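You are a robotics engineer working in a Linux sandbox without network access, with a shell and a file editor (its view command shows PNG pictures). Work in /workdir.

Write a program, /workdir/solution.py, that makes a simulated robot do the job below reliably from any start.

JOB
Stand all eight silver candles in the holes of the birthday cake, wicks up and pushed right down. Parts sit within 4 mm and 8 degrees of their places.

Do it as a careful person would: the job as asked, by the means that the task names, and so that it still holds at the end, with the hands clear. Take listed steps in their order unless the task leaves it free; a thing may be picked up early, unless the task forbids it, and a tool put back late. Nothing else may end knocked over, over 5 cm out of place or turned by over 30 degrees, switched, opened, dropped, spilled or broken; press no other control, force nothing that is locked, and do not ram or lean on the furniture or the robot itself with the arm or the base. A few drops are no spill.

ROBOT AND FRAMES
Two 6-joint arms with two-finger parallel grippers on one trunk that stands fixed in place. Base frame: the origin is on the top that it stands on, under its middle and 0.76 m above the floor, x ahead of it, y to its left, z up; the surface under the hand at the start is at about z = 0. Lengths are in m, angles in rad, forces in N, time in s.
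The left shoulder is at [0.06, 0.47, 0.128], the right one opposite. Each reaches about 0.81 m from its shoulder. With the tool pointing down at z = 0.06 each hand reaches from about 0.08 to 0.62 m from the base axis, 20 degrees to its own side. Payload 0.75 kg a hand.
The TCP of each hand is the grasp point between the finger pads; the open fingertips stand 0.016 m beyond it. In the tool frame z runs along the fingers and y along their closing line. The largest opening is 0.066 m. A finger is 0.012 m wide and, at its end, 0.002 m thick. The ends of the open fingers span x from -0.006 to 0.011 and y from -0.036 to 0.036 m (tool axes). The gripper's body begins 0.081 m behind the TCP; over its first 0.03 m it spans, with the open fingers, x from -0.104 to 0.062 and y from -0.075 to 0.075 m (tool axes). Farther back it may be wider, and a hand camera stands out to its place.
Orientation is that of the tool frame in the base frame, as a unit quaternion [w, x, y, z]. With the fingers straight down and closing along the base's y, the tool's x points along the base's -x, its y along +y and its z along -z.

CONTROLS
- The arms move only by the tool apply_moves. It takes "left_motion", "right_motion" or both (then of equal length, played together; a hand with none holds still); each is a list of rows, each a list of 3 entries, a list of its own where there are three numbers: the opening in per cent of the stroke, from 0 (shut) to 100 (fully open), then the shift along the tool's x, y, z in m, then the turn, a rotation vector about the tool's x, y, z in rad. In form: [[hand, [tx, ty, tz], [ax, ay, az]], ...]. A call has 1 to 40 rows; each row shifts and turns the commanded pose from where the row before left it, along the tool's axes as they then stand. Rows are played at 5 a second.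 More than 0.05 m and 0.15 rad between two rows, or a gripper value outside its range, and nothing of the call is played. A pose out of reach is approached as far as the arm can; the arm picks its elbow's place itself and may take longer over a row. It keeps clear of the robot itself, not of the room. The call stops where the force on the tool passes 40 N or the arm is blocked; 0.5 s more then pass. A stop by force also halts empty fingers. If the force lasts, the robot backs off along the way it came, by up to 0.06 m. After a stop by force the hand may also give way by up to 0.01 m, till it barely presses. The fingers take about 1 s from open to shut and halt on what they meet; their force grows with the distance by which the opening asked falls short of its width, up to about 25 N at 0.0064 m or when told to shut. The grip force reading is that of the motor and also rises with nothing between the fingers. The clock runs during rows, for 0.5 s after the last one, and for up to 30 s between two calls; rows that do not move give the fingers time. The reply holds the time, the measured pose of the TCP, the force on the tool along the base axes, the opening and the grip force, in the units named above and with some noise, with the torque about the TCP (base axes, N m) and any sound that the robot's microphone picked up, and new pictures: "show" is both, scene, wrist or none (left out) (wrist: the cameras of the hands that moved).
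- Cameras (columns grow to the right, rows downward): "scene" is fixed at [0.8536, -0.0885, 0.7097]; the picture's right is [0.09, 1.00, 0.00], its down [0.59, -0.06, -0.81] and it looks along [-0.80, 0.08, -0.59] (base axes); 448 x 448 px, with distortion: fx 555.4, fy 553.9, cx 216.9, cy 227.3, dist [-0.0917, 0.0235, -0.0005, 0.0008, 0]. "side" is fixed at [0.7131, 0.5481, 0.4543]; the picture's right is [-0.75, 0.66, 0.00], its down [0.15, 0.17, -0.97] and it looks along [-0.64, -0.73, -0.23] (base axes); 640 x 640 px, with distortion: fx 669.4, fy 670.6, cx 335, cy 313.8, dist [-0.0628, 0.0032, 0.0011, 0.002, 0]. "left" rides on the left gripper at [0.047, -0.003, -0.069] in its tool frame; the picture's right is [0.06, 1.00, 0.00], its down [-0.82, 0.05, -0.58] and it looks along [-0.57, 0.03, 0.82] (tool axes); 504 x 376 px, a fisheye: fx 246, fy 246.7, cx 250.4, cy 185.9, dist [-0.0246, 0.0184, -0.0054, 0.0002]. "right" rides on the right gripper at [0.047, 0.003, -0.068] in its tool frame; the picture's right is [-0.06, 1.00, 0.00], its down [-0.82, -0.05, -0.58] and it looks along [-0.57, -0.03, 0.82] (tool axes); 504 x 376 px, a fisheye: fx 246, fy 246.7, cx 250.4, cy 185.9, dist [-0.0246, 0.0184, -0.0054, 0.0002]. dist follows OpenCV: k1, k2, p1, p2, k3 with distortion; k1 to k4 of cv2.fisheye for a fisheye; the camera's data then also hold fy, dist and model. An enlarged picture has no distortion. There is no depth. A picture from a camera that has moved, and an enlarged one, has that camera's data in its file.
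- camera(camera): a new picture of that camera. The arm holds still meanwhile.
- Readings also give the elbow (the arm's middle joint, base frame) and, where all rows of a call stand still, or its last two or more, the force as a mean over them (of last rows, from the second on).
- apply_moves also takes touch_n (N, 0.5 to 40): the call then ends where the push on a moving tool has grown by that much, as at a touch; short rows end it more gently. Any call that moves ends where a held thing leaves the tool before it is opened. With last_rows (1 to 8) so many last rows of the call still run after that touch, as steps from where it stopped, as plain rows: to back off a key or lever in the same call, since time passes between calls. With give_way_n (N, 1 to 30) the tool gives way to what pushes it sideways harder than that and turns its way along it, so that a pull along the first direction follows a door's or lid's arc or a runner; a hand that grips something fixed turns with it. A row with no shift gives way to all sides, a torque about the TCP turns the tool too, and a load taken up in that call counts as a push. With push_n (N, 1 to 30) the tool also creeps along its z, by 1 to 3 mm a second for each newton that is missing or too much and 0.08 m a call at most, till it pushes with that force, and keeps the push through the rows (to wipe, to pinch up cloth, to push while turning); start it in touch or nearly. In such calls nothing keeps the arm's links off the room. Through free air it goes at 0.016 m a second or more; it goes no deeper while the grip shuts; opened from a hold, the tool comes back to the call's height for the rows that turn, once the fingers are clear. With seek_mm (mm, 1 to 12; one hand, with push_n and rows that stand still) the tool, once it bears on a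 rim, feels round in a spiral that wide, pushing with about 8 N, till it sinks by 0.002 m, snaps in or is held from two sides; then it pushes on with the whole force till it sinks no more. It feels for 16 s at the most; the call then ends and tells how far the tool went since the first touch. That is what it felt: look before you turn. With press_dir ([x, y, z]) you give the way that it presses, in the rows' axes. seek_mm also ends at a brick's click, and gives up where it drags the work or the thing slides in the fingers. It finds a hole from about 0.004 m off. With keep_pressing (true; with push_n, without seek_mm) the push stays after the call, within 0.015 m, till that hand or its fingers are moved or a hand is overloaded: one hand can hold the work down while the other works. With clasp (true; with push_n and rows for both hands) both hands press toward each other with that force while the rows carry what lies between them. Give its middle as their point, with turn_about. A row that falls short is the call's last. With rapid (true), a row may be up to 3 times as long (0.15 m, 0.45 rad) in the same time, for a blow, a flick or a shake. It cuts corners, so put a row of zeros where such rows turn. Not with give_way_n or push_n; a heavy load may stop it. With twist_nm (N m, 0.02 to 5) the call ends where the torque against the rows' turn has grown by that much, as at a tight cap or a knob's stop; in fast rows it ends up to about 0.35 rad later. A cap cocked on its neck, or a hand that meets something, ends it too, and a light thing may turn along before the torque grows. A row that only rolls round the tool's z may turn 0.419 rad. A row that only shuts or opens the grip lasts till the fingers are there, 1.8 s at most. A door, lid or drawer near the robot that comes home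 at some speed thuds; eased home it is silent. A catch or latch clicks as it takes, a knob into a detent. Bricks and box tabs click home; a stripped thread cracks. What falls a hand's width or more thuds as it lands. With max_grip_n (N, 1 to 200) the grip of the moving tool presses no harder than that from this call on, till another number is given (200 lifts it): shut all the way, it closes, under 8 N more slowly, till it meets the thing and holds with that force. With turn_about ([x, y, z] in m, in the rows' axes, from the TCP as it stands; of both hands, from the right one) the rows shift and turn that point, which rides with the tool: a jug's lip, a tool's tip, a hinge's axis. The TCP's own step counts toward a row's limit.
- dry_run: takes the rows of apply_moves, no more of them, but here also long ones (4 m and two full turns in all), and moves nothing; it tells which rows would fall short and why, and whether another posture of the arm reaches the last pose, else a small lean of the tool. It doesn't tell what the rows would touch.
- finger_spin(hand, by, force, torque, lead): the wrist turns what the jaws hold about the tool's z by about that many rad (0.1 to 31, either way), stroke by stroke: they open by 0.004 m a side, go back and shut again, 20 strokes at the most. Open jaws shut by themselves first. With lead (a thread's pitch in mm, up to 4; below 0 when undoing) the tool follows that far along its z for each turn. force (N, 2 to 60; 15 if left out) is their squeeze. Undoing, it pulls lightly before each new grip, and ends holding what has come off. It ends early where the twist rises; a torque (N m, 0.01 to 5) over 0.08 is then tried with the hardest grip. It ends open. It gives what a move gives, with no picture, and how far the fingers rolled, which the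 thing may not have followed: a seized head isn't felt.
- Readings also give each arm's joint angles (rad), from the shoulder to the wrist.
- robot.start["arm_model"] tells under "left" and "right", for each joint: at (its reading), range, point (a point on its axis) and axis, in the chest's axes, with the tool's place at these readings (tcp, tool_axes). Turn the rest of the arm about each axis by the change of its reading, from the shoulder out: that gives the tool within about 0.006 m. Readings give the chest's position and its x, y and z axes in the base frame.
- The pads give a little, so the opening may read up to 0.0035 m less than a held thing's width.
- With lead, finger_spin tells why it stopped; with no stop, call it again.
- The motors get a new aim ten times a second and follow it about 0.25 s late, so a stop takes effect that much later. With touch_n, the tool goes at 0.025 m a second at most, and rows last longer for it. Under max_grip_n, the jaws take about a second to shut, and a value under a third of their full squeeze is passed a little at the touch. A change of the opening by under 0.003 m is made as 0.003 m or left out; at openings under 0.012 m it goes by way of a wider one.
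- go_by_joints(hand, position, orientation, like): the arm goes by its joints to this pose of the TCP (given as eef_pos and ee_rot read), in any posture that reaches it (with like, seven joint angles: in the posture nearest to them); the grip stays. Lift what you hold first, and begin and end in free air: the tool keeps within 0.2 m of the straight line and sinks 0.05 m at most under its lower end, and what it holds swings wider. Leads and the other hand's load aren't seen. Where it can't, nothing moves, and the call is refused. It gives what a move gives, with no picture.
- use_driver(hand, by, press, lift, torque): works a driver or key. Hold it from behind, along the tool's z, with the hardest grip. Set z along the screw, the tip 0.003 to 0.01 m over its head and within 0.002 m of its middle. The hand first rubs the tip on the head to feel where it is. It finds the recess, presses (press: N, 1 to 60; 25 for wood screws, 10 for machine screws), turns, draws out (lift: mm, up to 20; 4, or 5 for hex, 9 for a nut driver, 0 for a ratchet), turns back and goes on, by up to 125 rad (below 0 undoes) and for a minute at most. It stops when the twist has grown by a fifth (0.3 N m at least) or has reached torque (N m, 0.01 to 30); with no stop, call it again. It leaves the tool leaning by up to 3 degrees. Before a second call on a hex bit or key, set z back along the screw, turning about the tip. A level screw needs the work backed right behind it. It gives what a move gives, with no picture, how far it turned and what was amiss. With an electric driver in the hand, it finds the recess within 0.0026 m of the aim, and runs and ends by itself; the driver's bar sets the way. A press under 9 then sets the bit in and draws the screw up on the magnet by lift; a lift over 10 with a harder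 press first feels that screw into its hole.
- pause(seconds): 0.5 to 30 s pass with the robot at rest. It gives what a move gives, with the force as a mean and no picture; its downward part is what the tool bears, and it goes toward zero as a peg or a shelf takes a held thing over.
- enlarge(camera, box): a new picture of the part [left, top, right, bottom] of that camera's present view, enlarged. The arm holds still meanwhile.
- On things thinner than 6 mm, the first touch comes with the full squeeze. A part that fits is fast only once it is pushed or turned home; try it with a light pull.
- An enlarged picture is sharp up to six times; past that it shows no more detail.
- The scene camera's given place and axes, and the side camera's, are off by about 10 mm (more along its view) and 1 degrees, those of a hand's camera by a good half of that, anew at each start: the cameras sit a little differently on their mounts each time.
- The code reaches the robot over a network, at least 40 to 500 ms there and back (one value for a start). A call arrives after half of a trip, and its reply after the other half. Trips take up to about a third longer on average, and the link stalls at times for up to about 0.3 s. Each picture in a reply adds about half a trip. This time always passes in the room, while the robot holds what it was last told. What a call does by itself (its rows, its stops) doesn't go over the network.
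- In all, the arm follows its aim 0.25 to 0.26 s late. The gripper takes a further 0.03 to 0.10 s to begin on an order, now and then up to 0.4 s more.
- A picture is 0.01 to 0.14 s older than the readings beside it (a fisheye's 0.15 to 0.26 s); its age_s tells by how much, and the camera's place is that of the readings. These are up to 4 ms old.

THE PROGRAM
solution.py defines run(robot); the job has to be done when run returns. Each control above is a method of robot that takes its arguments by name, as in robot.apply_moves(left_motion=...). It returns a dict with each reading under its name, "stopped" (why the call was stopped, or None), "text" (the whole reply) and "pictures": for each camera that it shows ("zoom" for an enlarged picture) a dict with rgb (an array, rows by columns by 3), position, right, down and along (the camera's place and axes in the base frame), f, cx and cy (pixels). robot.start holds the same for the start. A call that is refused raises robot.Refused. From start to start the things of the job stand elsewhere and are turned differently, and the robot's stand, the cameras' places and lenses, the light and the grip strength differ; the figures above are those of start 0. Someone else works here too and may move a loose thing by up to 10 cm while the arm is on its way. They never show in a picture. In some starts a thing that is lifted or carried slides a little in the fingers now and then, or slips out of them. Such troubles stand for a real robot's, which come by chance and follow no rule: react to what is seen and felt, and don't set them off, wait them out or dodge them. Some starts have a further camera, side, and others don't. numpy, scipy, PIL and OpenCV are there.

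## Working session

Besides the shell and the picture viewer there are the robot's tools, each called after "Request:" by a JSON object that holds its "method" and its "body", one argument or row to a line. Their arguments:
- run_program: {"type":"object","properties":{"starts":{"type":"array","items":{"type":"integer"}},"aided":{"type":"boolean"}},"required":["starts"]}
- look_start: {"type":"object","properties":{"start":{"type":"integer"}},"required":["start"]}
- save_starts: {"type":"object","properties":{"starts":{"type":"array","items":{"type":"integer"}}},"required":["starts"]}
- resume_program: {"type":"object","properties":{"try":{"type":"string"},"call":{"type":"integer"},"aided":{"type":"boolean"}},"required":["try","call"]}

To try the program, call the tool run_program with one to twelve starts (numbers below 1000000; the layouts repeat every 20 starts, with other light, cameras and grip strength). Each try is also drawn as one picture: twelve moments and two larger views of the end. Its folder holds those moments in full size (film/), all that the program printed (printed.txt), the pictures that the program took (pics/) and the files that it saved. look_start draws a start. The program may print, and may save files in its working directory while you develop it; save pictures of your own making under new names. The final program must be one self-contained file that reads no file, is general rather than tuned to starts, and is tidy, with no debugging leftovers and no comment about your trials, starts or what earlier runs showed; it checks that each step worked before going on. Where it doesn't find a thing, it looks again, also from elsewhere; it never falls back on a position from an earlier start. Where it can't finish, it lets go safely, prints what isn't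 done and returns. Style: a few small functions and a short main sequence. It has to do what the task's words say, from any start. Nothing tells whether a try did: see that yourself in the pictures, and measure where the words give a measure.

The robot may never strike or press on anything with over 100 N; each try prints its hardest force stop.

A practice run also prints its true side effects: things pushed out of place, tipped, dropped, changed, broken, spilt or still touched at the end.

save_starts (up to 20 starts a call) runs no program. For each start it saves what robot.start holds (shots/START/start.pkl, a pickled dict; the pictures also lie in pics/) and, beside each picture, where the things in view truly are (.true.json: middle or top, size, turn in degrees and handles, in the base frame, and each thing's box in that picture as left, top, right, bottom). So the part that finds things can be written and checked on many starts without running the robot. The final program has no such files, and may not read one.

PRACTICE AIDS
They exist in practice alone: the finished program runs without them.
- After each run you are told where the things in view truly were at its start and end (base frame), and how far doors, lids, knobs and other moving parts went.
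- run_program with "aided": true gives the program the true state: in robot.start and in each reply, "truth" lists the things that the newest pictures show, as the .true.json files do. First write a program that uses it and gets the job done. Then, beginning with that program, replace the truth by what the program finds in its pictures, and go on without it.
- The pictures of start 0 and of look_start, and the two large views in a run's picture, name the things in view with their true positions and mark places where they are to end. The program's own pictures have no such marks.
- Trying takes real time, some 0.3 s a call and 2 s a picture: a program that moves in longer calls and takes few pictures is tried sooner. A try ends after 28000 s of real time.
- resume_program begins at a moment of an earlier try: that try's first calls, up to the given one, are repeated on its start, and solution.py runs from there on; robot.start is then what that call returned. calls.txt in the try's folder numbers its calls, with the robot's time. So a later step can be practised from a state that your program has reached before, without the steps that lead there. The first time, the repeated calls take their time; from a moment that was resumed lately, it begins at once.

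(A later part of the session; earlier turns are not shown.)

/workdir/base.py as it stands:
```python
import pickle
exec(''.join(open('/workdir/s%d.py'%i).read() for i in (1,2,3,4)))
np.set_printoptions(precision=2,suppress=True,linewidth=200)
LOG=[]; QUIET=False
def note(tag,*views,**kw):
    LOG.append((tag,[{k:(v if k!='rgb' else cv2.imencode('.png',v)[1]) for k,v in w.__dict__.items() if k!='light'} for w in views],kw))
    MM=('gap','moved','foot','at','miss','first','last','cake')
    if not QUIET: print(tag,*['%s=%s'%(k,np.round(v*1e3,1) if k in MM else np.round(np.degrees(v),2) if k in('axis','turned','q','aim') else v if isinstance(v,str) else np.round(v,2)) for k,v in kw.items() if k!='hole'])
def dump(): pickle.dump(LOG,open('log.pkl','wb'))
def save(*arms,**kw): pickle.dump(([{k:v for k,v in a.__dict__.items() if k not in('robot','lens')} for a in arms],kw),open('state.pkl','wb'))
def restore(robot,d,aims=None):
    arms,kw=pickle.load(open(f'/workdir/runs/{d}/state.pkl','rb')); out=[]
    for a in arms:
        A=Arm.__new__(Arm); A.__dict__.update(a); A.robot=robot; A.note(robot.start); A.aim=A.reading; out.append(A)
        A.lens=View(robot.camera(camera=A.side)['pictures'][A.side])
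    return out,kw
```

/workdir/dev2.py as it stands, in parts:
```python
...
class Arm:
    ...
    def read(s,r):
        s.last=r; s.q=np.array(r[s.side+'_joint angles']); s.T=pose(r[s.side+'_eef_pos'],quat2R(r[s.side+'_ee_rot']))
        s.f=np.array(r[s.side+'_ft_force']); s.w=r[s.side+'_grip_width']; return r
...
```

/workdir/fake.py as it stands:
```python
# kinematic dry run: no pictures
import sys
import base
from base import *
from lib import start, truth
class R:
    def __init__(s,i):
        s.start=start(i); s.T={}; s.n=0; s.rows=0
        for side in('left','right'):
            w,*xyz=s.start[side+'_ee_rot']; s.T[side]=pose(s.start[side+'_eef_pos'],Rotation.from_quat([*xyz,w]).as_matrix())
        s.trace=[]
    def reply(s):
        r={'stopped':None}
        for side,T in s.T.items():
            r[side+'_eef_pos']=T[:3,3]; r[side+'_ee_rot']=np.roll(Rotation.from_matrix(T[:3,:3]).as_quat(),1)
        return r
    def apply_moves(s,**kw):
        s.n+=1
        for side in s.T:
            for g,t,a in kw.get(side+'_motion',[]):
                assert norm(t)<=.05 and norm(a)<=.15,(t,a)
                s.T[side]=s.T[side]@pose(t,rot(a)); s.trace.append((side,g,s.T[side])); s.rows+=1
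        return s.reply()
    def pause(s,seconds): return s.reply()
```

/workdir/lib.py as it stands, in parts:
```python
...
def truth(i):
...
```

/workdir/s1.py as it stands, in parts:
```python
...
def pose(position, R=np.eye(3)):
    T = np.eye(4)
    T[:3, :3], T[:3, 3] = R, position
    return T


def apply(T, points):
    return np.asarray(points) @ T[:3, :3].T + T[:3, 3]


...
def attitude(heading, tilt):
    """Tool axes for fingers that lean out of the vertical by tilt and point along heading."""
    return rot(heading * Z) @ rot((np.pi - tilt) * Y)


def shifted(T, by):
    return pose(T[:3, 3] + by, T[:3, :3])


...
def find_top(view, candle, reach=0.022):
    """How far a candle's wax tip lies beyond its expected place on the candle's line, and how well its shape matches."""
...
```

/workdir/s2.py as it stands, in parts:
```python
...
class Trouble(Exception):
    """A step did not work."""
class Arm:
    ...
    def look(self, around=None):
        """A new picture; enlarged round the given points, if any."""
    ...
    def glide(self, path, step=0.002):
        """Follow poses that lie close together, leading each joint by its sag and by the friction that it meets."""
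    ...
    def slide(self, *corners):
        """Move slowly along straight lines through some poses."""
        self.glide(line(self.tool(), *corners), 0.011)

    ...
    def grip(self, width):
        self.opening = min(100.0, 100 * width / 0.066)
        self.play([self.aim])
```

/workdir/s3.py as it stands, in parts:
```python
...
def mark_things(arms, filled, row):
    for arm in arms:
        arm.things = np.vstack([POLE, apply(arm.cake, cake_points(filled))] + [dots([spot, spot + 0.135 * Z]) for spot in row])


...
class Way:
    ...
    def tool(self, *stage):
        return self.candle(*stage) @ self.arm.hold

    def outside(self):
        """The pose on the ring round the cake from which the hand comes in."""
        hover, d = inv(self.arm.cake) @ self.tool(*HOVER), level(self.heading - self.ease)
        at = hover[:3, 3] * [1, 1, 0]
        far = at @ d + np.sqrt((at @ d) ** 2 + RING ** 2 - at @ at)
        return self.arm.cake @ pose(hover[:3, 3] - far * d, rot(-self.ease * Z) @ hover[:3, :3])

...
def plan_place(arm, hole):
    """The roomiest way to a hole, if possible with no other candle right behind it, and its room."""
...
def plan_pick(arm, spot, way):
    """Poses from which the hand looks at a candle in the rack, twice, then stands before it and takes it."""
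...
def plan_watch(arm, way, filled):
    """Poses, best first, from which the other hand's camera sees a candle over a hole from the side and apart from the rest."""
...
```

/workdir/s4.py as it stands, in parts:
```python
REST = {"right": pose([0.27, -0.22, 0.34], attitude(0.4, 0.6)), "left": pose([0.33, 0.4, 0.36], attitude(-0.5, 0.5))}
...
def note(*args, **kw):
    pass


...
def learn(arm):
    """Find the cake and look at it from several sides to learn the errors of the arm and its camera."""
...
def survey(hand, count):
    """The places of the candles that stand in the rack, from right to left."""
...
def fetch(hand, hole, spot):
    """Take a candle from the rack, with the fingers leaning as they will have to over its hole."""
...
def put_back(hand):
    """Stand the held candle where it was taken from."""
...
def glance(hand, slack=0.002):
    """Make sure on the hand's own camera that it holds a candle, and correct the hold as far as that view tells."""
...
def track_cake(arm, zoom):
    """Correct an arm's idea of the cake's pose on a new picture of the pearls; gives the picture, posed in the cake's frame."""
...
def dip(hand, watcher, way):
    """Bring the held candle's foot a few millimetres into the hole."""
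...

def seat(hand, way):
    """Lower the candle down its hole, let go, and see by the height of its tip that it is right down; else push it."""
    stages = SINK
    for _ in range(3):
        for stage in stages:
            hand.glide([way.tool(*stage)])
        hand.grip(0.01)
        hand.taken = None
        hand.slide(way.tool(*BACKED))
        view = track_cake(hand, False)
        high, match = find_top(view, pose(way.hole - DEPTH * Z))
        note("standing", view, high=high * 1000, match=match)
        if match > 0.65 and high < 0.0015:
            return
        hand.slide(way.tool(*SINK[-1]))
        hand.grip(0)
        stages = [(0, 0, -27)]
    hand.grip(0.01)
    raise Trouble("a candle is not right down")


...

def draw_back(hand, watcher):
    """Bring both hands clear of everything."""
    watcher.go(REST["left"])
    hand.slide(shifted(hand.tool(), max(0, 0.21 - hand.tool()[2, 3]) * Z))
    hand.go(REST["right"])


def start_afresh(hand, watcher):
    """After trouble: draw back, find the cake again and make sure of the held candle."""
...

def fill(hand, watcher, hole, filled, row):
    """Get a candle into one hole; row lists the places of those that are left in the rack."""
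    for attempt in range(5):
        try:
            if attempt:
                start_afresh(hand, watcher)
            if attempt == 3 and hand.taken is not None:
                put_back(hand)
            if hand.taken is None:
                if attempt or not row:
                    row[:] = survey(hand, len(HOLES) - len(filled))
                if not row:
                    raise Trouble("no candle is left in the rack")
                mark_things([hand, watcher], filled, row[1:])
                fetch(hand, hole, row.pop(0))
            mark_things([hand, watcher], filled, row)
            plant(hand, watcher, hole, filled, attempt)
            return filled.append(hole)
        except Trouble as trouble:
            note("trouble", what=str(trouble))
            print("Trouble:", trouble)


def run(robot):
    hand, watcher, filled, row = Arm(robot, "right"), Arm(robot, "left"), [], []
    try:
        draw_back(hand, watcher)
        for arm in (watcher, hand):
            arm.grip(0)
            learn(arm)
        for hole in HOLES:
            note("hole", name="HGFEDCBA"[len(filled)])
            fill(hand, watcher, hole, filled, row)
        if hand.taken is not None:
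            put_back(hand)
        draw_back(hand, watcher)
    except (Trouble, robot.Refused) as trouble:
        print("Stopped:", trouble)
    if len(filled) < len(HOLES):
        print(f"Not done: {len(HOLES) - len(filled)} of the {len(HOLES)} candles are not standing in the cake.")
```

```bash
cd /workdir && python - <<'E'
s=open('s4.py').read()
a=s.index('def seat(hand, way)'); b=s.index('def draw_back')
s=s[:a]+'''def excess(hand, watcher, hole):
    """How much higher than a seated one the candle in a hole stands, seen by one camera or else by the other."""
    seated = pose(hole - DEPTH * Z)
    for arm in (hand, watcher):
        track_cake(arm, arm is watcher)
        view = arm.look(apply(arm.cake @ seated, [0.09 * Z, 0.15 * Z]))
        high, match = find_top(view, arm.cake @ seated)
        note("standing", view, side=arm.side, high=high * 1000, match=match)
        if match > 0.7:
            return high
    raise Trouble("a candle does not show in its hole")


def seat(hand, watcher, way):
    """Let go of the candle deep in its hole and see that it is right down; else take hold again and push."""
    for _ in range(3):
        hand.grip(0.01)
        hand.taken = None
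        hand.slide(way.tool(*BACKED))
        high = excess(hand, watcher, way.hole)
        if high < 0.002:
            return
        hand.slide(way.tool(*SINK[-1]))
        hand.grip(0)
        hand.slide(shifted(hand.tool(), -(high + 0.002) * Z))
    hand.grip(0.01)
    raise Trouble("a candle is not right down")


def plant(hand, watcher, hole, filled, attempt):
    """Stand the held candle in a hole while the other hand's camera watches, from elsewhere at each attempt."""
    way, room = plan_place(hand, hole)
    if room < 0:
        raise Trouble("a hole is out of reach")
    hand.go(way.outside())
    lookouts = plan_watch(watcher, way, filled)
    watcher.go(lookouts[3 * attempt % len(lookouts)])
    watcher.pause()
    track_cake(watcher, True)
    glance(hand)
    try:
        hand.slide(way.tool(*HOVER))
        dip(hand, watcher, way)
        for stage in SINK:
            hand.glide([way.tool(*stage)])
        filled.append(hole)
        seat(hand, watcher, way)
    finally:
        hand.slide(way.tool(*(BACKED if hand.taken is None else HOVER)), way.outside())
        watcher.go(REST["left"])


'''+s[b:]
a=s.index('def fill(')
s=s[:a]+'''def fill(hand, watcher, hole, filled, row):
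    """Get a candle into one hole and tell whether that worked; row lists the places of those left in the rack."""
    for attempt in range(5):
        try:
            if attempt:
                start_afresh(hand, watcher)
            if attempt == 3 and hand.taken is not None:
                put_back(hand)
            if hand.taken is None:
                if attempt or not row:
                    row[:] = survey(hand, len(HOLES) - len(filled))
                if not row:
                    raise Trouble("no candle is left in the rack")
                mark_things([hand, watcher], filled, row[1:])
                fetch(hand, hole, row.pop(0))
            mark_things([hand, watcher], filled, row)
            plant(hand, watcher, hole, filled, attempt)
            return True
        except Trouble as trouble:
            note("trouble", what=str(trouble))
            print("Trouble:", trouble)
            if filled and filled[-1] is hole:
                break
    return False


def run(robot):
    hand, watcher, filled, row, done = Arm(robot, "right"), Arm(robot, "left"), [], [], 0
    try:
        draw_back(hand, watcher)
        for arm in (watcher, hand):
            arm.grip(0)
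            learn(arm)
        for hole in HOLES:
            note("hole", name="HGFEDCBA"[norm(HOLES - hole, axis=1).argmin()])
            done += fill(hand, watcher, hole, filled, row)
        if hand.taken is not None:
            put_back(hand)
        draw_back(hand, watcher)
    except (Trouble, robot.Refused) as trouble:
        print("Stopped:", trouble)
    if done < len(HOLES):
        print(f"Not done: {len(HOLES) - done} of the {len(HOLES)} candles are not known to stand right down in the cake.")
'''
open('s4.py','w').write(s)
E
cat > t27.py <<'E'
from fake import *
base.QUIET=True
# feasibility of H with each tilt, with the cake pushed 0/8/16 mm farther from the shoulder
for i in map(int,sys.argv[1:]):
    r=R(i); T=[t for t in truth(i) if 'size' in t]
    y=max(t['centre'][1] for t in T if 'pearl' in t['name'])-0.0805
    row=np.array(sorted([t['centre'] for t in T if 'silver' in t['name']],key=lambda c:c[1]))*[1,1,0]
    out=''
    for far in (0,.008,.016):
        arm=Arm(r,'right'); arm.cake=pose([0.47+.7*far,y+.7*far,0]); mark_things([arm],[],row[1:])
        for tilt,enough in ((55,.008),(62,.003),(69,0)):
            arm.hold=pose(GRIP*Z,attitude(0,np.radians(tilt))); way,room=plan_place(arm,HOLES[0])
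            if room>enough: break
        try: plan_pick(arm,row[0],way); p=LOG[-1][2]
        except Trouble: p=LOG[-1][2]
        out+=' | tilt %d h %.0f room %.1f pick %.0f/%.0f'%(tilt,np.degrees(way.heading),room*1e3,p['heading'],p['room'])
    print(i,'%.2f'%y,out,flush=True)
E
time (python t27.py 0 1 2 3 4 5 6 7 8 9 > /tmp/a.txt & python t27.py 10 11 12 13 14 15 16 17 18 19 > /tmp/b.txt; wait); cat /tmp/a.txt /tmp/b.txt
```

```text
0 -0.07  | tilt 62 h 112 room 3.8 pick 135/16 | tilt 69 h 112 room 3.8 pick 135/16 | tilt 69 h 109 room 1.6 pick 140/16
1 -0.07  | tilt 62 h 112 room 3.8 pick 115/16 | tilt 69 h 112 room 3.8 pick 120/16 | tilt 69 h 109 room 1.6 pick 125/16
2 -0.07  | tilt 62 h 112 room 3.8 pick 110/16 | tilt 69 h 112 room 3.8 pick 115/16 | tilt 69 h 109 room 1.6 pick 120/16
3 -0.07  | tilt 62 h 112 room 3.8 pick 100/16 | tilt 69 h 112 room 3.8 pick 105/16 | tilt 69 h 109 room 1.6 pick 110/16
4 -0.17  | tilt 62 h 118 room 8.0 pick 110/16 | tilt 62 h 115 room 5.9 pick 115/16 | tilt 62 h 112 room 3.8 pick 115/16
5 -0.07  | tilt 62 h 112 room 3.8 pick 125/16 | tilt 69 h 112 room 3.8 pick 135/16 | tilt 69 h 109 room 1.6 pick 140/16
6 -0.07  | tilt 62 h 112 room 3.8 pick 100/16 | tilt 69 h 112 room 3.8 pick 105/16 | tilt 69 h 109 room 1.6 pick 110/16
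7 -0.07  | tilt 62 h 112 room 3.8 pick 140/16 | tilt 69 h 112 room 3.8 pick 140/16 | tilt 69 h 109 room 1.6 pick 140/16
8 -0.07  | tilt 62 h 112 room 3.8 pick 135/16 | tilt 69 h 112 room 3.8 pick 135/16 | tilt 69 h 109 room 1.6 pick 140/16
9 -0.12  | tilt 62 h 115 room 5.9 pick 140/16 | tilt 62 h 112 room 3.8 pick 140/16 | tilt 62 h 112 room 3.8 pick 140/16
10 -0.07  | tilt 62 h 112 room 3.8 pick 115/16 | tilt 69 h 112 room 3.8 pick 120/16 | tilt 69 h 109 room 1.6 pick 125/16
11 -0.12  | tilt 62 h 115 room 5.9 pick 105/16 | tilt 62 h 112 room 3.8 pick 110/16 | tilt 62 h 112 room 3.8 pick 115/16
12 -0.07  | tilt 62 h 112 room 3.8 pick 85/16 | tilt 69 h 112 room 3.8 pick 90/16 | tilt 69 h 109 room 1.6 pick 95/16
13 -0.12  | tilt 62 h 115 room 5.9 pick 115/16 | tilt 62 h 112 room 3.8 pick 120/16 | tilt 62 h 112 room 3.8 pick 125/16
14 -0.07  | tilt 62 h 112 room 3.8 pick 140/16 | tilt 69 h 112 room 3.8 pick 140/16 | tilt 69 h 109 room 1.6 pick 140/16
15 -0.12  | tilt 62 h 115 room 5.9 pick 100/16 | tilt 62 h 112 room 3.8 pick 105/16 | tilt 62 h 112 room 3.8 pick 110/16
16 -0.07  | tilt 62 h 112 room 3.8 pick 115/16 | tilt 69 h 112 room 3.8 pick 115/16 | tilt 69 h 109 room 1.6 pick 120/16
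17 -0.07  | tilt 62 h 112 room 3.8 pick 110/16 | tilt 69 h 112 room 3.8 pick 115/16 | tilt 69 h 109 room 1.6 pick 120/16
18 -0.07  | tilt 62 h 112 room 3.8 pick 110/16 | tilt 69 h 112 room 3.8 pick 120/16 | tilt 69 h 109 room 1.6 pick 125/16
19 -0.07  | tilt 62 h 112 room 3.8 pick 140/16 | tilt 69 h 112 room 3.8 pick 140/16 | tilt 69 h 109 room 1.6 pick 140/16
real	0m41.938s
user	1m21.602s
sys	0m0.138s
```

Request:
{"method": "run_program", "body": {
  "starts": [36,37,38,39,40,41]
}}

```text
start 36: the program ran to its end; ended at 1054 s after 494 calls; force stops 0; side effects: none; picture: runs/035_start36/film.png
truly, at the start (base frame, m): silver birthday candle middle [0.204, 0.186, 0.072], turned 179.0 degrees; silver birthday candle middle [0.203, 0.144, 0.072], turned 179.0 degrees; silver birthday candle middle [0.202, 0.102, 0.072], turned 179.0 degrees; silver birthday candle middle [0.202, 0.06, 0.072], turned 179.0 degrees; silver birthday candle middle [0.201, 0.018, 0.072], turned 179.0 degrees; silver birthday candle middle [0.2, -0.024, 0.072], turned 179.0 degrees; silver birthday candle middle [0.2, -0.066, 0.072], turned 179.0 degrees; silver birthday candle middle [0.199, -0.108, 0.072], turned 179.0 degrees; blue flip cap middle [0.172, -0.621, 0.197], turned to 170.0 degrees (shut 0.0, open 170.0); camera power button middle [0.242, -0.448, 0.06], slid to -0.0 (shut 0.0, open 0.002); camera shutter button middle [0.218, -0.441, 0.06], slid to -0.0 (shut 0.0, open 0.002); blue shaker lid middle [0.124, -0.629, 0.179], turned 180.0 degrees; pearl cake pick middle [0.496, 0.011, 0.237], turned 90.0 degrees; camera lens middle [0.262, -0.459, 0.029], slid to 0.0 (shut 0.0, open 0.018); black compact camera middle [0.25, -0.45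, 0.03], turned -15.0 degrees; camera battery flap middle [0.2, -0.437, 0.029], turned to 0.0 degrees (shut 0.0, open 110.0)
truly, at the end (base frame, m): silver birthday candle middle [0.398, -0.105, 0.229], turned 127.0 degrees; silver birthday candle middle [0.398, -0.035, 0.229], turned 139.0 degrees; silver birthday candle middle [0.43, -0.138, 0.229], turned 149.0 degrees; silver birthday candle middle [0.43, -0.07, 0.229], turned 151.0 degrees; silver birthday candle middle [0.43, -0.002, 0.229], turned 171.0 degrees; silver birthday candle middle [0.472, -0.15, 0.229], turned 168.0 degrees; silver birthday candle middle [0.472, 0.01, 0.229], turned -177.0 degrees; silver birthday candle middle [0.52, -0.138, 0.229], turned 150.0 degrees; pearl cake pick middle [0.497, -0.138, 0.242], turned -89.0 degrees; chocolate birthday cake middle [0.47, -0.07, 0.157], turned 0.0 degrees; lighter safety slide middle [0.285, -0.28, 0.011], slid to -0.0 (shut 0.0, open 0.008); red candle lighter middle [0.305, -0.304, 0.011], turned 20.0 degrees; greeting card middle [0.501, 0.52, 0.074], turned -85.0 degrees; lighter trigger middle [0.29, -0.313, 0.011], slid to -0.0 (shut 0.0, open 0.007); pearl cake pick middle [0.561, -0.067, 0.252], turned -2.0 degrees; black mobile phone middle [0.29, 0.44, 0.005], turned -80.0 degrees
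truly, parts that move: blue flip cap turns from 0 (shut) to 170 (open) degrees: 170 at the start, 170 to 170 on the way, 170 at the end; camera power button slides from 0 (shut) to 2 (open) mm: -0 at the start, -0 to -0 on the way, -0 at the end; camera shutter button slides from 0 (shut) to 2 (open) mm: -0 at the start, -0 to -0 on the way, -0 at the end; camera lens slides from 0 (shut) to 18 (open) mm: 0 at the start, 0 to 0 on the way, 0 at the end; camera battery flap turns from 0 (shut) to 110 (open) degrees: 0 at the start, 0 to 0 on the way, 0 at the end; lighter safety slide slides from 0 (shut) to 8 (open) mm: -0 at the start, -0 to -0 on the way, -0 at the end; lighter trigger slides from 0 (shut) to 7 (open) mm: -0 at the start, -0 to -0 on the way, -0 at the end; phone side button slides from 0 (shut) to 1 (open) mm: -0 at the start, -0 to -0 on the way, -0 at the end

start 37: the program ran to its end; ended at 1023 s after 489 calls; force stops 0; side effects: none; picture: runs/035_start37/film.png
truly, at the start (base frame, m): silver birthday candle middle [0.215, 0.179, 0.072], turned 178.0 degrees; silver birthday candle middle [0.213, 0.137, 0.072], turned 178.0 degrees; silver birthday candle middle [0.211, 0.095, 0.072], turned 178.0 degrees; silver birthday candle middle [0.21, 0.053, 0.072], turned 178.0 degrees; silver birthday candle middle [0.208, 0.011, 0.072], turned 178.0 degrees; silver birthday candle middle [0.207, -0.031, 0.072], turned 178.0 degrees; silver birthday candle middle [0.205, -0.073, 0.072], turned 178.0 degrees; silver birthday candle middle [0.203, -0.115, 0.072], turned 178.0 degrees; blue flip cap middle [0.172, -0.621, 0.197], turned to 170.0 degrees (shut 0.0, open 170.0); camera power button middle [0.242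, -0.448, 0.06], slid to -0.0 (shut 0.0, open 0.002); blue shaker lid middle [0.124, -0.629, 0.179], turned 180.0 degrees; camera shutter button middle [0.218, -0.441, 0.06], slid to -0.0 (shut 0.0, open 0.002); pearl cake pick middle [0.496, 0.011, 0.237], turned 90.0 degrees; black compact camera middle [0.25, -0.45, 0.03], turned -15.0 degrees; camera battery flap middle [0.2, -0.437, 0.029], turned to 0.0 degrees (shut 0.0, open 110.0); camera wrist strap middle [0.359, -0.472, 0.002]
truly, at the end (base frame, m): silver birthday candle middle [0.398, -0.106, 0.229], turned 141.0 degrees; silver birthday candle middle [0.397, -0.035, 0.229], turned 135.0 degrees; silver birthday candle middle [0.43, -0.138, 0.229], turned 143.0 degrees; silver birthday candle middle [0.429, -0.07, 0.229], turned 153.0 degrees; silver birthday candle middle [0.43, -0.002, 0.229], turned 163.0 degrees; silver birthday candle middle [0.471, -0.15, 0.229], turned 172.0 degrees; silver birthday candle middle [0.471, 0.01, 0.229], turned 148.0 degrees; silver birthday candle middle [0.52, -0.138, 0.229], turned -173.0 degrees; pearl cake pick middle [0.494, -0.138, 0.242], turned -92.0 degrees; chocolate birthday cake middle [0.47, -0.07, 0.157], turned 0.0 degrees; lighter safety slide middle [0.285, -0.28, 0.011], slid to -0.0 (shut 0.0, open 0.008); pearl cake pick middle [0.561, -0.064, 0.252], turned 3.0 degrees; red candle lighter middle [0.305, -0.304, 0.011], turned 20.0 degrees; pearl cake pick middle [0.495, 0.011, 0.236], turned 91.0 degrees; greeting card middle [0.501, 0.52, 0.074], turned -85.0 degrees; lighter trigger middle [0.29, -0.313, 0.011], slid to -0.0 (shut 0.0, open 0.007)
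truly, parts that move: blue flip cap turns from 0 (shut) to 170 (open) degrees: 170 at the start, 170 to 170 on the way, 170 at the end; camera power button slides from 0 (shut) to 2 (open) mm: -0 at the start, -0 to -0 on the way, -0 at the end; camera shutter button slides from 0 (shut) to 2 (open) mm: -0 at the start, -0 to -0 on the way, -0 at the end; camera battery flap turns from 0 (shut) to 110 (open) degrees: 0 at the start, 0 to 0 on the way, 0 at the end; lighter safety slide slides from 0 (shut) to 8 (open) mm: -0 at the start, -0 to -0 on the way, -0 at the end; lighter trigger slides from 0 (shut) to 7 (open) mm: -0 at the start, -0 to -0 on the way, -0 at the end; phone side button slides from 0 (shut) to 1 (open) mm: -0 at the start, -0 to -0 on the way, -0 at the end; candle box lid turns from 0 (shut) to 170 (open) degrees: -0 at the start, -0 to -0 on the way, -0 at the end
Trouble: a candle does not show in its hole
Not done: 1 of the 8 candles are not known to stand right down in the cake.

start 38: the program ran to its end; ended at 1099 s after 517 calls; force stops 0; side effects: none; picture: runs/035_start38/film.png
truly, at the start (base frame, m): silver birthday candle middle [0.126, 0.107, 0.072], turned -158.0 degrees; silver birthday candle middle [0.142, 0.068, 0.072], turned -158.0 degrees; silver birthday candle middle [0.157, 0.029, 0.072], turned -158.0 degrees; silver birthday candle middle [0.173, -0.01, 0.072], turned -158.0 degrees; silver birthday candle middle [0.188, -0.049, 0.072], turned -158.0 degrees; silver birthday candle middle [0.204, -0.088, 0.072], turned -158.0 degrees; silver birthday candle middle [0.219, -0.127, 0.072], turned -158.0 degrees; silver birthday candle middle [0.235, -0.166, 0.072], turned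 -158.0 degrees; pearl cake pick middle [0.496, -0.138, 0.242], turned -90.0 degrees; pearl cake pick middle [0.496, 0.01, 0.237], turned 90.0 degrees; chocolate birthday cake middle [0.47, -0.07, 0.157], turned 0.0 degrees; greeting card middle [0.501, 0.52, 0.074], turned -85.0 degrees; pearl cake pick middle [0.561, -0.066, 0.252], turned 0.0 degrees; black mobile phone middle [0.29, 0.44, 0.005], turned -80.0 degrees; glass cake stand middle [0.47, -0.07, 0.053], turned 180.0 degrees; wooden candle block middle [0.18, -0.029, 0.016], turned -68.0 degrees
truly, at the end (base frame, m): silver birthday candle middle [0.398, -0.106, 0.229], turned 89.0 degrees; silver birthday candle middle [0.398, -0.035, 0.229], turned 89.0 degrees; silver birthday candle middle [0.43, -0.138, 0.229], turned 71.0 degrees; silver birthday candle middle [0.43, -0.07, 0.229], turned 173.0 degrees; silver birthday candle middle [0.429, -0.002, 0.229], turned -167.0 degrees; silver birthday candle middle [0.472, -0.151, 0.229], turned -170.0 degrees; silver birthday candle middle [0.472, 0.009, 0.229], turned -178.0 degrees; silver birthday candle middle [0.519, -0.138, 0.229], turned -167.0 degrees; pearl cake pick middle [0.498, -0.138, 0.242], turned -88.0 degrees; chocolate birthday cake middle [0.47, -0.07, 0.157], turned 0.0 degrees; lighter safety slide middle [0.285, -0.28, 0.011], slid to -0.0 (shut 0.0, open 0.008); red candle lighter middle [0.305, -0.304, 0.011], turned 20.0 degrees; lighter trigger middle [0.289, -0.314, 0.011], slid to -0.0 (shut 0.0, open 0.007); pearl cake pick middle [0.561, -0.069, 0.252], turned -4.0 degrees; greeting card middle [0.501, 0.52, 0.074], turned -85.0 degrees; pearl cake pick middle [0.5, 0.01, 0.236], turned 86.0 degrees
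truly, parts that move: lighter safety slide slides from 0 (shut) to 8 (open) mm: -0 at the start, -0 to -0 on the way, -0 at the end; lighter trigger slides from 0 (shut) to 7 (open) mm: -0 at the start, -0 to -0 on the way, -0 at the end; camera shutter button slides from 0 (shut) to 2 (open) mm: -0 at the start, -0 to -0 on the way, -0 at the end; phone side button slides from 0 (shut) to 1 (open) mm: -0 at the start, -0 to -0 on the way, -0 at the end; camera power button slides from 0 (shut) to 2 (open) mm: -0 at the start, -0 to -0 on the way, -0 at the end; camera battery flap turns from 0 (shut) to 110 (open) degrees: 0 at the start, 0 to 0 on the way, 0 at the end; blue flip cap turns from 0 (shut) to 170 (open) degrees: 170 at the start, 170 to 170 on the way, 170 at the end; candle box lid turns from 0 (shut) to 170 (open) degrees: -0 at the start, -0 to -0 on the way, -0 at the end

start 39: the program ran to its end; ended at 1310 s after 560 calls; force stops 0; side effects: none; picture: runs/035_start39/film.png
truly, at the start (base frame, m): silver birthday candle middle [0.251, 0.138, 0.072], turned 160.0 degrees; silver birthday candle middle [0.236, 0.099, 0.072], turned 160.0 degrees; silver birthday candle middle [0.222, 0.059, 0.072], turned 160.0 degrees; silver birthday candle middle [0.207, 0.02, 0.072], turned 160.0 degrees; silver birthday candle middle [0.192, -0.019, 0.072], turned 160.0 degrees; silver birthday candle middle [0.178, -0.059, 0.072], turned 160.0 degrees; silver birthday candle middle [0.163, -0.098, 0.072], turned 160.0 degrees; silver birthday candle middle [0.148, -0.138, 0.072], turned 160.0 degrees; pearl cake pick middle [0.496, -0.138, 0.242], turned -90.0 degrees; chocolate birthday cake middle [0.47, -0.07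, 0.157], turned 0.0 degrees; pearl cake pick middle [0.496, 0.01, 0.237], turned 90.0 degrees; pearl cake pick middle [0.561, -0.066, 0.252], turned 0.0 degrees; greeting card middle [0.501, 0.52, 0.074], turned -85.0 degrees; black mobile phone middle [0.29, 0.44, 0.005], turned -80.0 degrees; phone side button middle [0.324, 0.408, 0.005], slid to -0.0 (shut 0.0, open 0.001); glass cake stand middle [0.47, -0.07, 0.053], turned 180.0 degrees
truly, at the end (base frame, m): silver birthday candle middle [0.398, -0.105, 0.229], turned 148.0 degrees; silver birthday candle middle [0.398, -0.035, 0.229], turned 125.0 degrees; silver birthday candle middle [0.43, -0.139, 0.229], turned 141.0 degrees; silver birthday candle middle [0.43, -0.071, 0.229], turned 148.0 degrees; silver birthday candle middle [0.43, -0.003, 0.229], turned 156.0 degrees; silver birthday candle middle [0.472, -0.151, 0.229], turned 138.0 degrees; silver birthday candle middle [0.472, 0.009, 0.229], turned 169.0 degrees; silver birthday candle middle [0.52, -0.138, 0.229], turned 119.0 degrees; pearl cake pick middle [0.504, -0.137, 0.242], turned -82.0 degrees; chocolate birthday cake middle [0.47, -0.07, 0.157], turned 0.0 degrees; pearl cake pick middle [0.561, -0.073, 0.252], turned -11.0 degrees; lighter safety slide middle [0.285, -0.28, 0.011], slid to -0.0 (shut 0.0, open 0.008); red candle lighter middle [0.305, -0.304, 0.011], turned 20.0 degrees; greeting card middle [0.501, 0.52, 0.074], turned -85.0 degrees; lighter trigger middle [0.289, -0.314, 0.011], slid to -0.0 (shut 0.0, open 0.007); pearl cake pick middle [0.508, 0.009, 0.236], turned 79.0 degrees
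truly, parts that move: phone side button slides from 0 (shut) to 1 (open) mm: -0 at the start, -0 to -0 on the way, -0 at the end; lighter safety slide slides from 0 (shut) to 8 (open) mm: -0 at the start, -0 to -0 on the way, -0 at the end; lighter trigger slides from 0 (shut) to 7 (open) mm: -0 at the start, -0 to -0 on the way, -0 at the end; camera shutter button slides from 0 (shut) to 2 (open) mm: -0 at the start, -0 to -0 on the way, -0 at the end; camera power button slides from 0 (shut) to 2 (open) mm: -0 at the start, -0 to -0 on the way, -0 at the end; camera battery flap turns from 0 (shut) to 110 (open) degrees: 0 at the start, 0 to 0 on the way, 0 at the end; blue flip cap turns from 0 (shut) to 170 (open) degrees: 170 at the start, 170 to 170 on the way, 170 at the end; candle box lid turns from 0 (shut) to 170 (open) degrees: -0 at the start, -0 to -0 on the way, -0 at the end
Trouble: the cake is not where it stood

start 40: the program ran to its end; ended at 1338 s after 638 calls; force stops 0; side effects: none; picture: runs/035_start40/film.png
truly, at the start (base frame, m): silver birthday candle middle [0.203, 0.124, 0.072], turned 179.0 degrees; silver birthday candle middle [0.202, 0.082, 0.072], turned 179.0 degrees; silver birthday candle middle [0.202, 0.04, 0.072], turned 179.0 degrees; silver birthday candle middle [0.201, -0.002, 0.072], turned 179.0 degrees; silver birthday candle middle [0.2, -0.044, 0.072], turned 179.0 degrees; silver birthday candle middle [0.199, -0.086, 0.072], turned 179.0 degrees; silver birthday candle middle [0.199, -0.128, 0.072], turned 179.0 degrees; silver birthday candle middle [0.198, -0.17, 0.072], turned 179.0 degrees; pearl cake pick middle [0.496, -0.138, 0.242], turned -90.0 degrees; pearl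 cake pick middle [0.496, 0.01, 0.237], turned 90.0 degrees; chocolate birthday cake middle [0.47, -0.07, 0.157], turned 0.0 degrees; pearl cake pick middle [0.561, -0.066, 0.252], turned 0.0 degrees; greeting card middle [0.501, 0.52, 0.074], turned -85.0 degrees; black mobile phone middle [0.29, 0.44, 0.005], turned -80.0 degrees; phone side button middle [0.324, 0.408, 0.005], slid to -0.0 (shut 0.0, open 0.001); glass cake stand middle [0.47, -0.07, 0.053], turned 180.0 degrees
truly, at the end (base frame, m): silver birthday candle middle [0.398, -0.036, 0.229], turned 134.0 degrees; silver birthday candle middle [0.43, -0.139, 0.229], turned 142.0 degrees; silver birthday candle middle [0.43, -0.071, 0.229], turned 152.0 degrees; silver birthday candle middle [0.43, -0.002, 0.229], turned -167.0 degrees; silver birthday candle middle [0.471, -0.151, 0.229], turned 173.0 degrees; silver birthday candle middle [0.472, 0.009, 0.229], turned 175.0 degrees; silver birthday candle middle [0.398, -0.105, 0.229], turned -172.0 degrees; silver birthday candle middle [0.044, -0.202, 0.003], turned 36.0 degrees; pearl cake pick middle [0.491, -0.138, 0.242], turned -95.0 degrees; chocolate birthday cake middle [0.47, -0.07, 0.157], turned 0.0 degrees; lighter safety slide middle [0.285, -0.28, 0.011], slid to -0.0 (shut 0.0, open 0.008); red candle lighter middle [0.305, -0.304, 0.011], turned 20.0 degrees; lighter trigger middle [0.289, -0.314, 0.011], slid to -0.0 (shut 0.0, open 0.007); pearl cake pick middle [0.561, -0.067, 0.252], turned 0.0 degrees; greeting card middle [0.501, 0.52, 0.074], turned -85.0 degrees; phone side button middle [0.324, 0.408, 0.005], slid to -0.0 (shut 0.0, open 0.001)
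truly, parts that move: phone side button slides from 0 (shut) to 1 (open) mm: -0 at the start, -0 to -0 on the way, -0 at the end; lighter trigger slides from 0 (shut) to 7 (open) mm: -0 at the start, -0 to -0 on the way, -0 at the end; camera shutter button slides from 0 (shut) to 2 (open) mm: -0 at the start, -0 to -0 on the way, -0 at the end; lighter safety slide slides from 0 (shut) to 8 (open) mm: -0 at the start, -0 to -0 on the way, -0 at the end; camera power button slides from 0 (shut) to 2 (open) mm: -0 at the start, -0 to -0 on the way, -0 at the end; camera battery flap turns from 0 (shut) to 110 (open) degrees: 0 at the start, 0 to 0 on the way, 0 at the end; blue flip cap turns from 0 (shut) to 170 (open) degrees: 170 at the start, 170 to 170 on the way, 170 at the end; candle box lid turns from 0 (shut) to 170 (open) degrees: -0 at the start, -0 to -0 on the way, -0 at the end
Trouble: the cake is not where it stood
Trouble: a hole is out of reach
Trouble: a hole is out of reach
Trouble: a hole is out of reach
Trouble: a hole is out of reach
Trouble: a candle does not show in its hole
Not done: 2 of the 8 candles are not known to stand right down in the cake.

start 41: the program ran to its end; ended at 1130 s after 544 calls; force stops 0; side effects: none; picture: runs/035_start41/film.png
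truly, at the start (base frame, m): silver birthday candle middle [0.179, 0.108, 0.072], turned -167.0 degrees; silver birthday candle middle [0.189, 0.067, 0.072], turned -167.0 degrees; silver birthday candle middle [0.198, 0.026, 0.072], turned -167.0 degrees; silver birthday candle middle [0.208, -0.014, 0.072], turned -167.0 degrees; silver birthday candle middle [0.218, -0.055, 0.072], turned -167.0 degrees; silver birthday candle middle [0.227, -0.096, 0.072], turned -167.0 degrees; silver birthday candle middle [0.237, -0.137, 0.072], turned -167.0 degrees; silver birthday candle middle [0.246, -0.178, 0.072], turned -167.0 degrees; pearl cake pick middle [0.496, -0.138, 0.242], turned -90.0 degrees; pearl cake pick middle [0.496, 0.01, 0.237], turned 90.0 degrees; chocolate birthday cake middle [0.47, -0.07, 0.157], turned 0.0 degrees; pearl cake pick middle [0.561, -0.066, 0.252], turned 0.0 degrees; wooden candle block middle [0.213, -0.035, 0.016], turned -77.0 degrees; glass cake stand middle [0.47, -0.07, 0.053], turned 180.0 degrees; lighter safety slide middle [0.285, -0.28, 0.011], slid to -0.0 (shut 0.0, open 0.008); red candle lighter middle [0.305, -0.304, 0.011], turned 20.0 degrees
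truly, at the end (base frame, m): silver birthday candle middle [0.398, -0.105, 0.229], turned 153.0 degrees; silver birthday candle middle [0.398, -0.035, 0.229], turned 165.0 degrees; silver birthday candle middle [0.43, -0.139, 0.229], turned 180.0 degrees; silver birthday candle middle [0.43, -0.071, 0.229], turned 174.0 degrees; silver birthday candle middle [0.43, -0.002, 0.229], turned -168.0 degrees; silver birthday candle middle [0.472, -0.151, 0.229], turned 177.0 degrees; silver birthday candle middle [0.472, 0.01, 0.229], turned -177.0 degrees; silver birthday candle middle [0.519, -0.138, 0.229], turned -163.0 degrees; pearl cake pick middle [0.497, -0.138, 0.242], turned -89.0 degrees; chocolate birthday cake middle [0.47, -0.07, 0.157], turned 0.0 degrees; lighter safety slide middle [0.285, -0.28, 0.011], slid to -0.0 (shut 0.0, open 0.008); pearl cake pick middle [0.561, -0.067, 0.252], turned -1.0 degrees; red candle lighter middle [0.305, -0.304, 0.011], turned 20.0 degrees; lighter trigger middle [0.289, -0.314, 0.011], slid to -0.0 (shut 0.0, open 0.007); pearl cake pick middle [0.498, 0.01, 0.236], turned 88.0 degrees; greeting card middle [0.501, 0.52, 0.074], turned -85.0 degrees
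truly, parts that move: lighter safety slide slides from 0 (shut) to 8 (open) mm: -0 at the start, -0 to -0 on the way, -0 at the end; phone side button slides from 0 (shut) to 1 (open) mm: -0 at the start, -0 to -0 on the way, -0 at the end; lighter trigger slides from 0 (shut) to 7 (open) mm: -0 at the start, -0 to -0 on the way, -0 at the end; camera shutter button slides from 0 (shut) to 2 (open) mm: -0 at the start, -0 to -0 on the way, -0 at the end; camera power button slides from 0 (shut) to 2 (open) mm: -0 at the start, -0 to -0 on the way, -0 at the end; camera battery flap turns from 0 (shut) to 110 (open) degrees: 0 at the start, 0 to 0 on the way, 0 at the end; blue flip cap turns from 0 (shut) to 170 (open) degrees: 170 at the start, 170 to 170 on the way, 170 at the end; candle box lid turns from 0 (shut) to 170 (open) degrees: -0 at the start, -0 to -0 on the way, -0 at the end
Trouble: the candle has turned in the fingers
```

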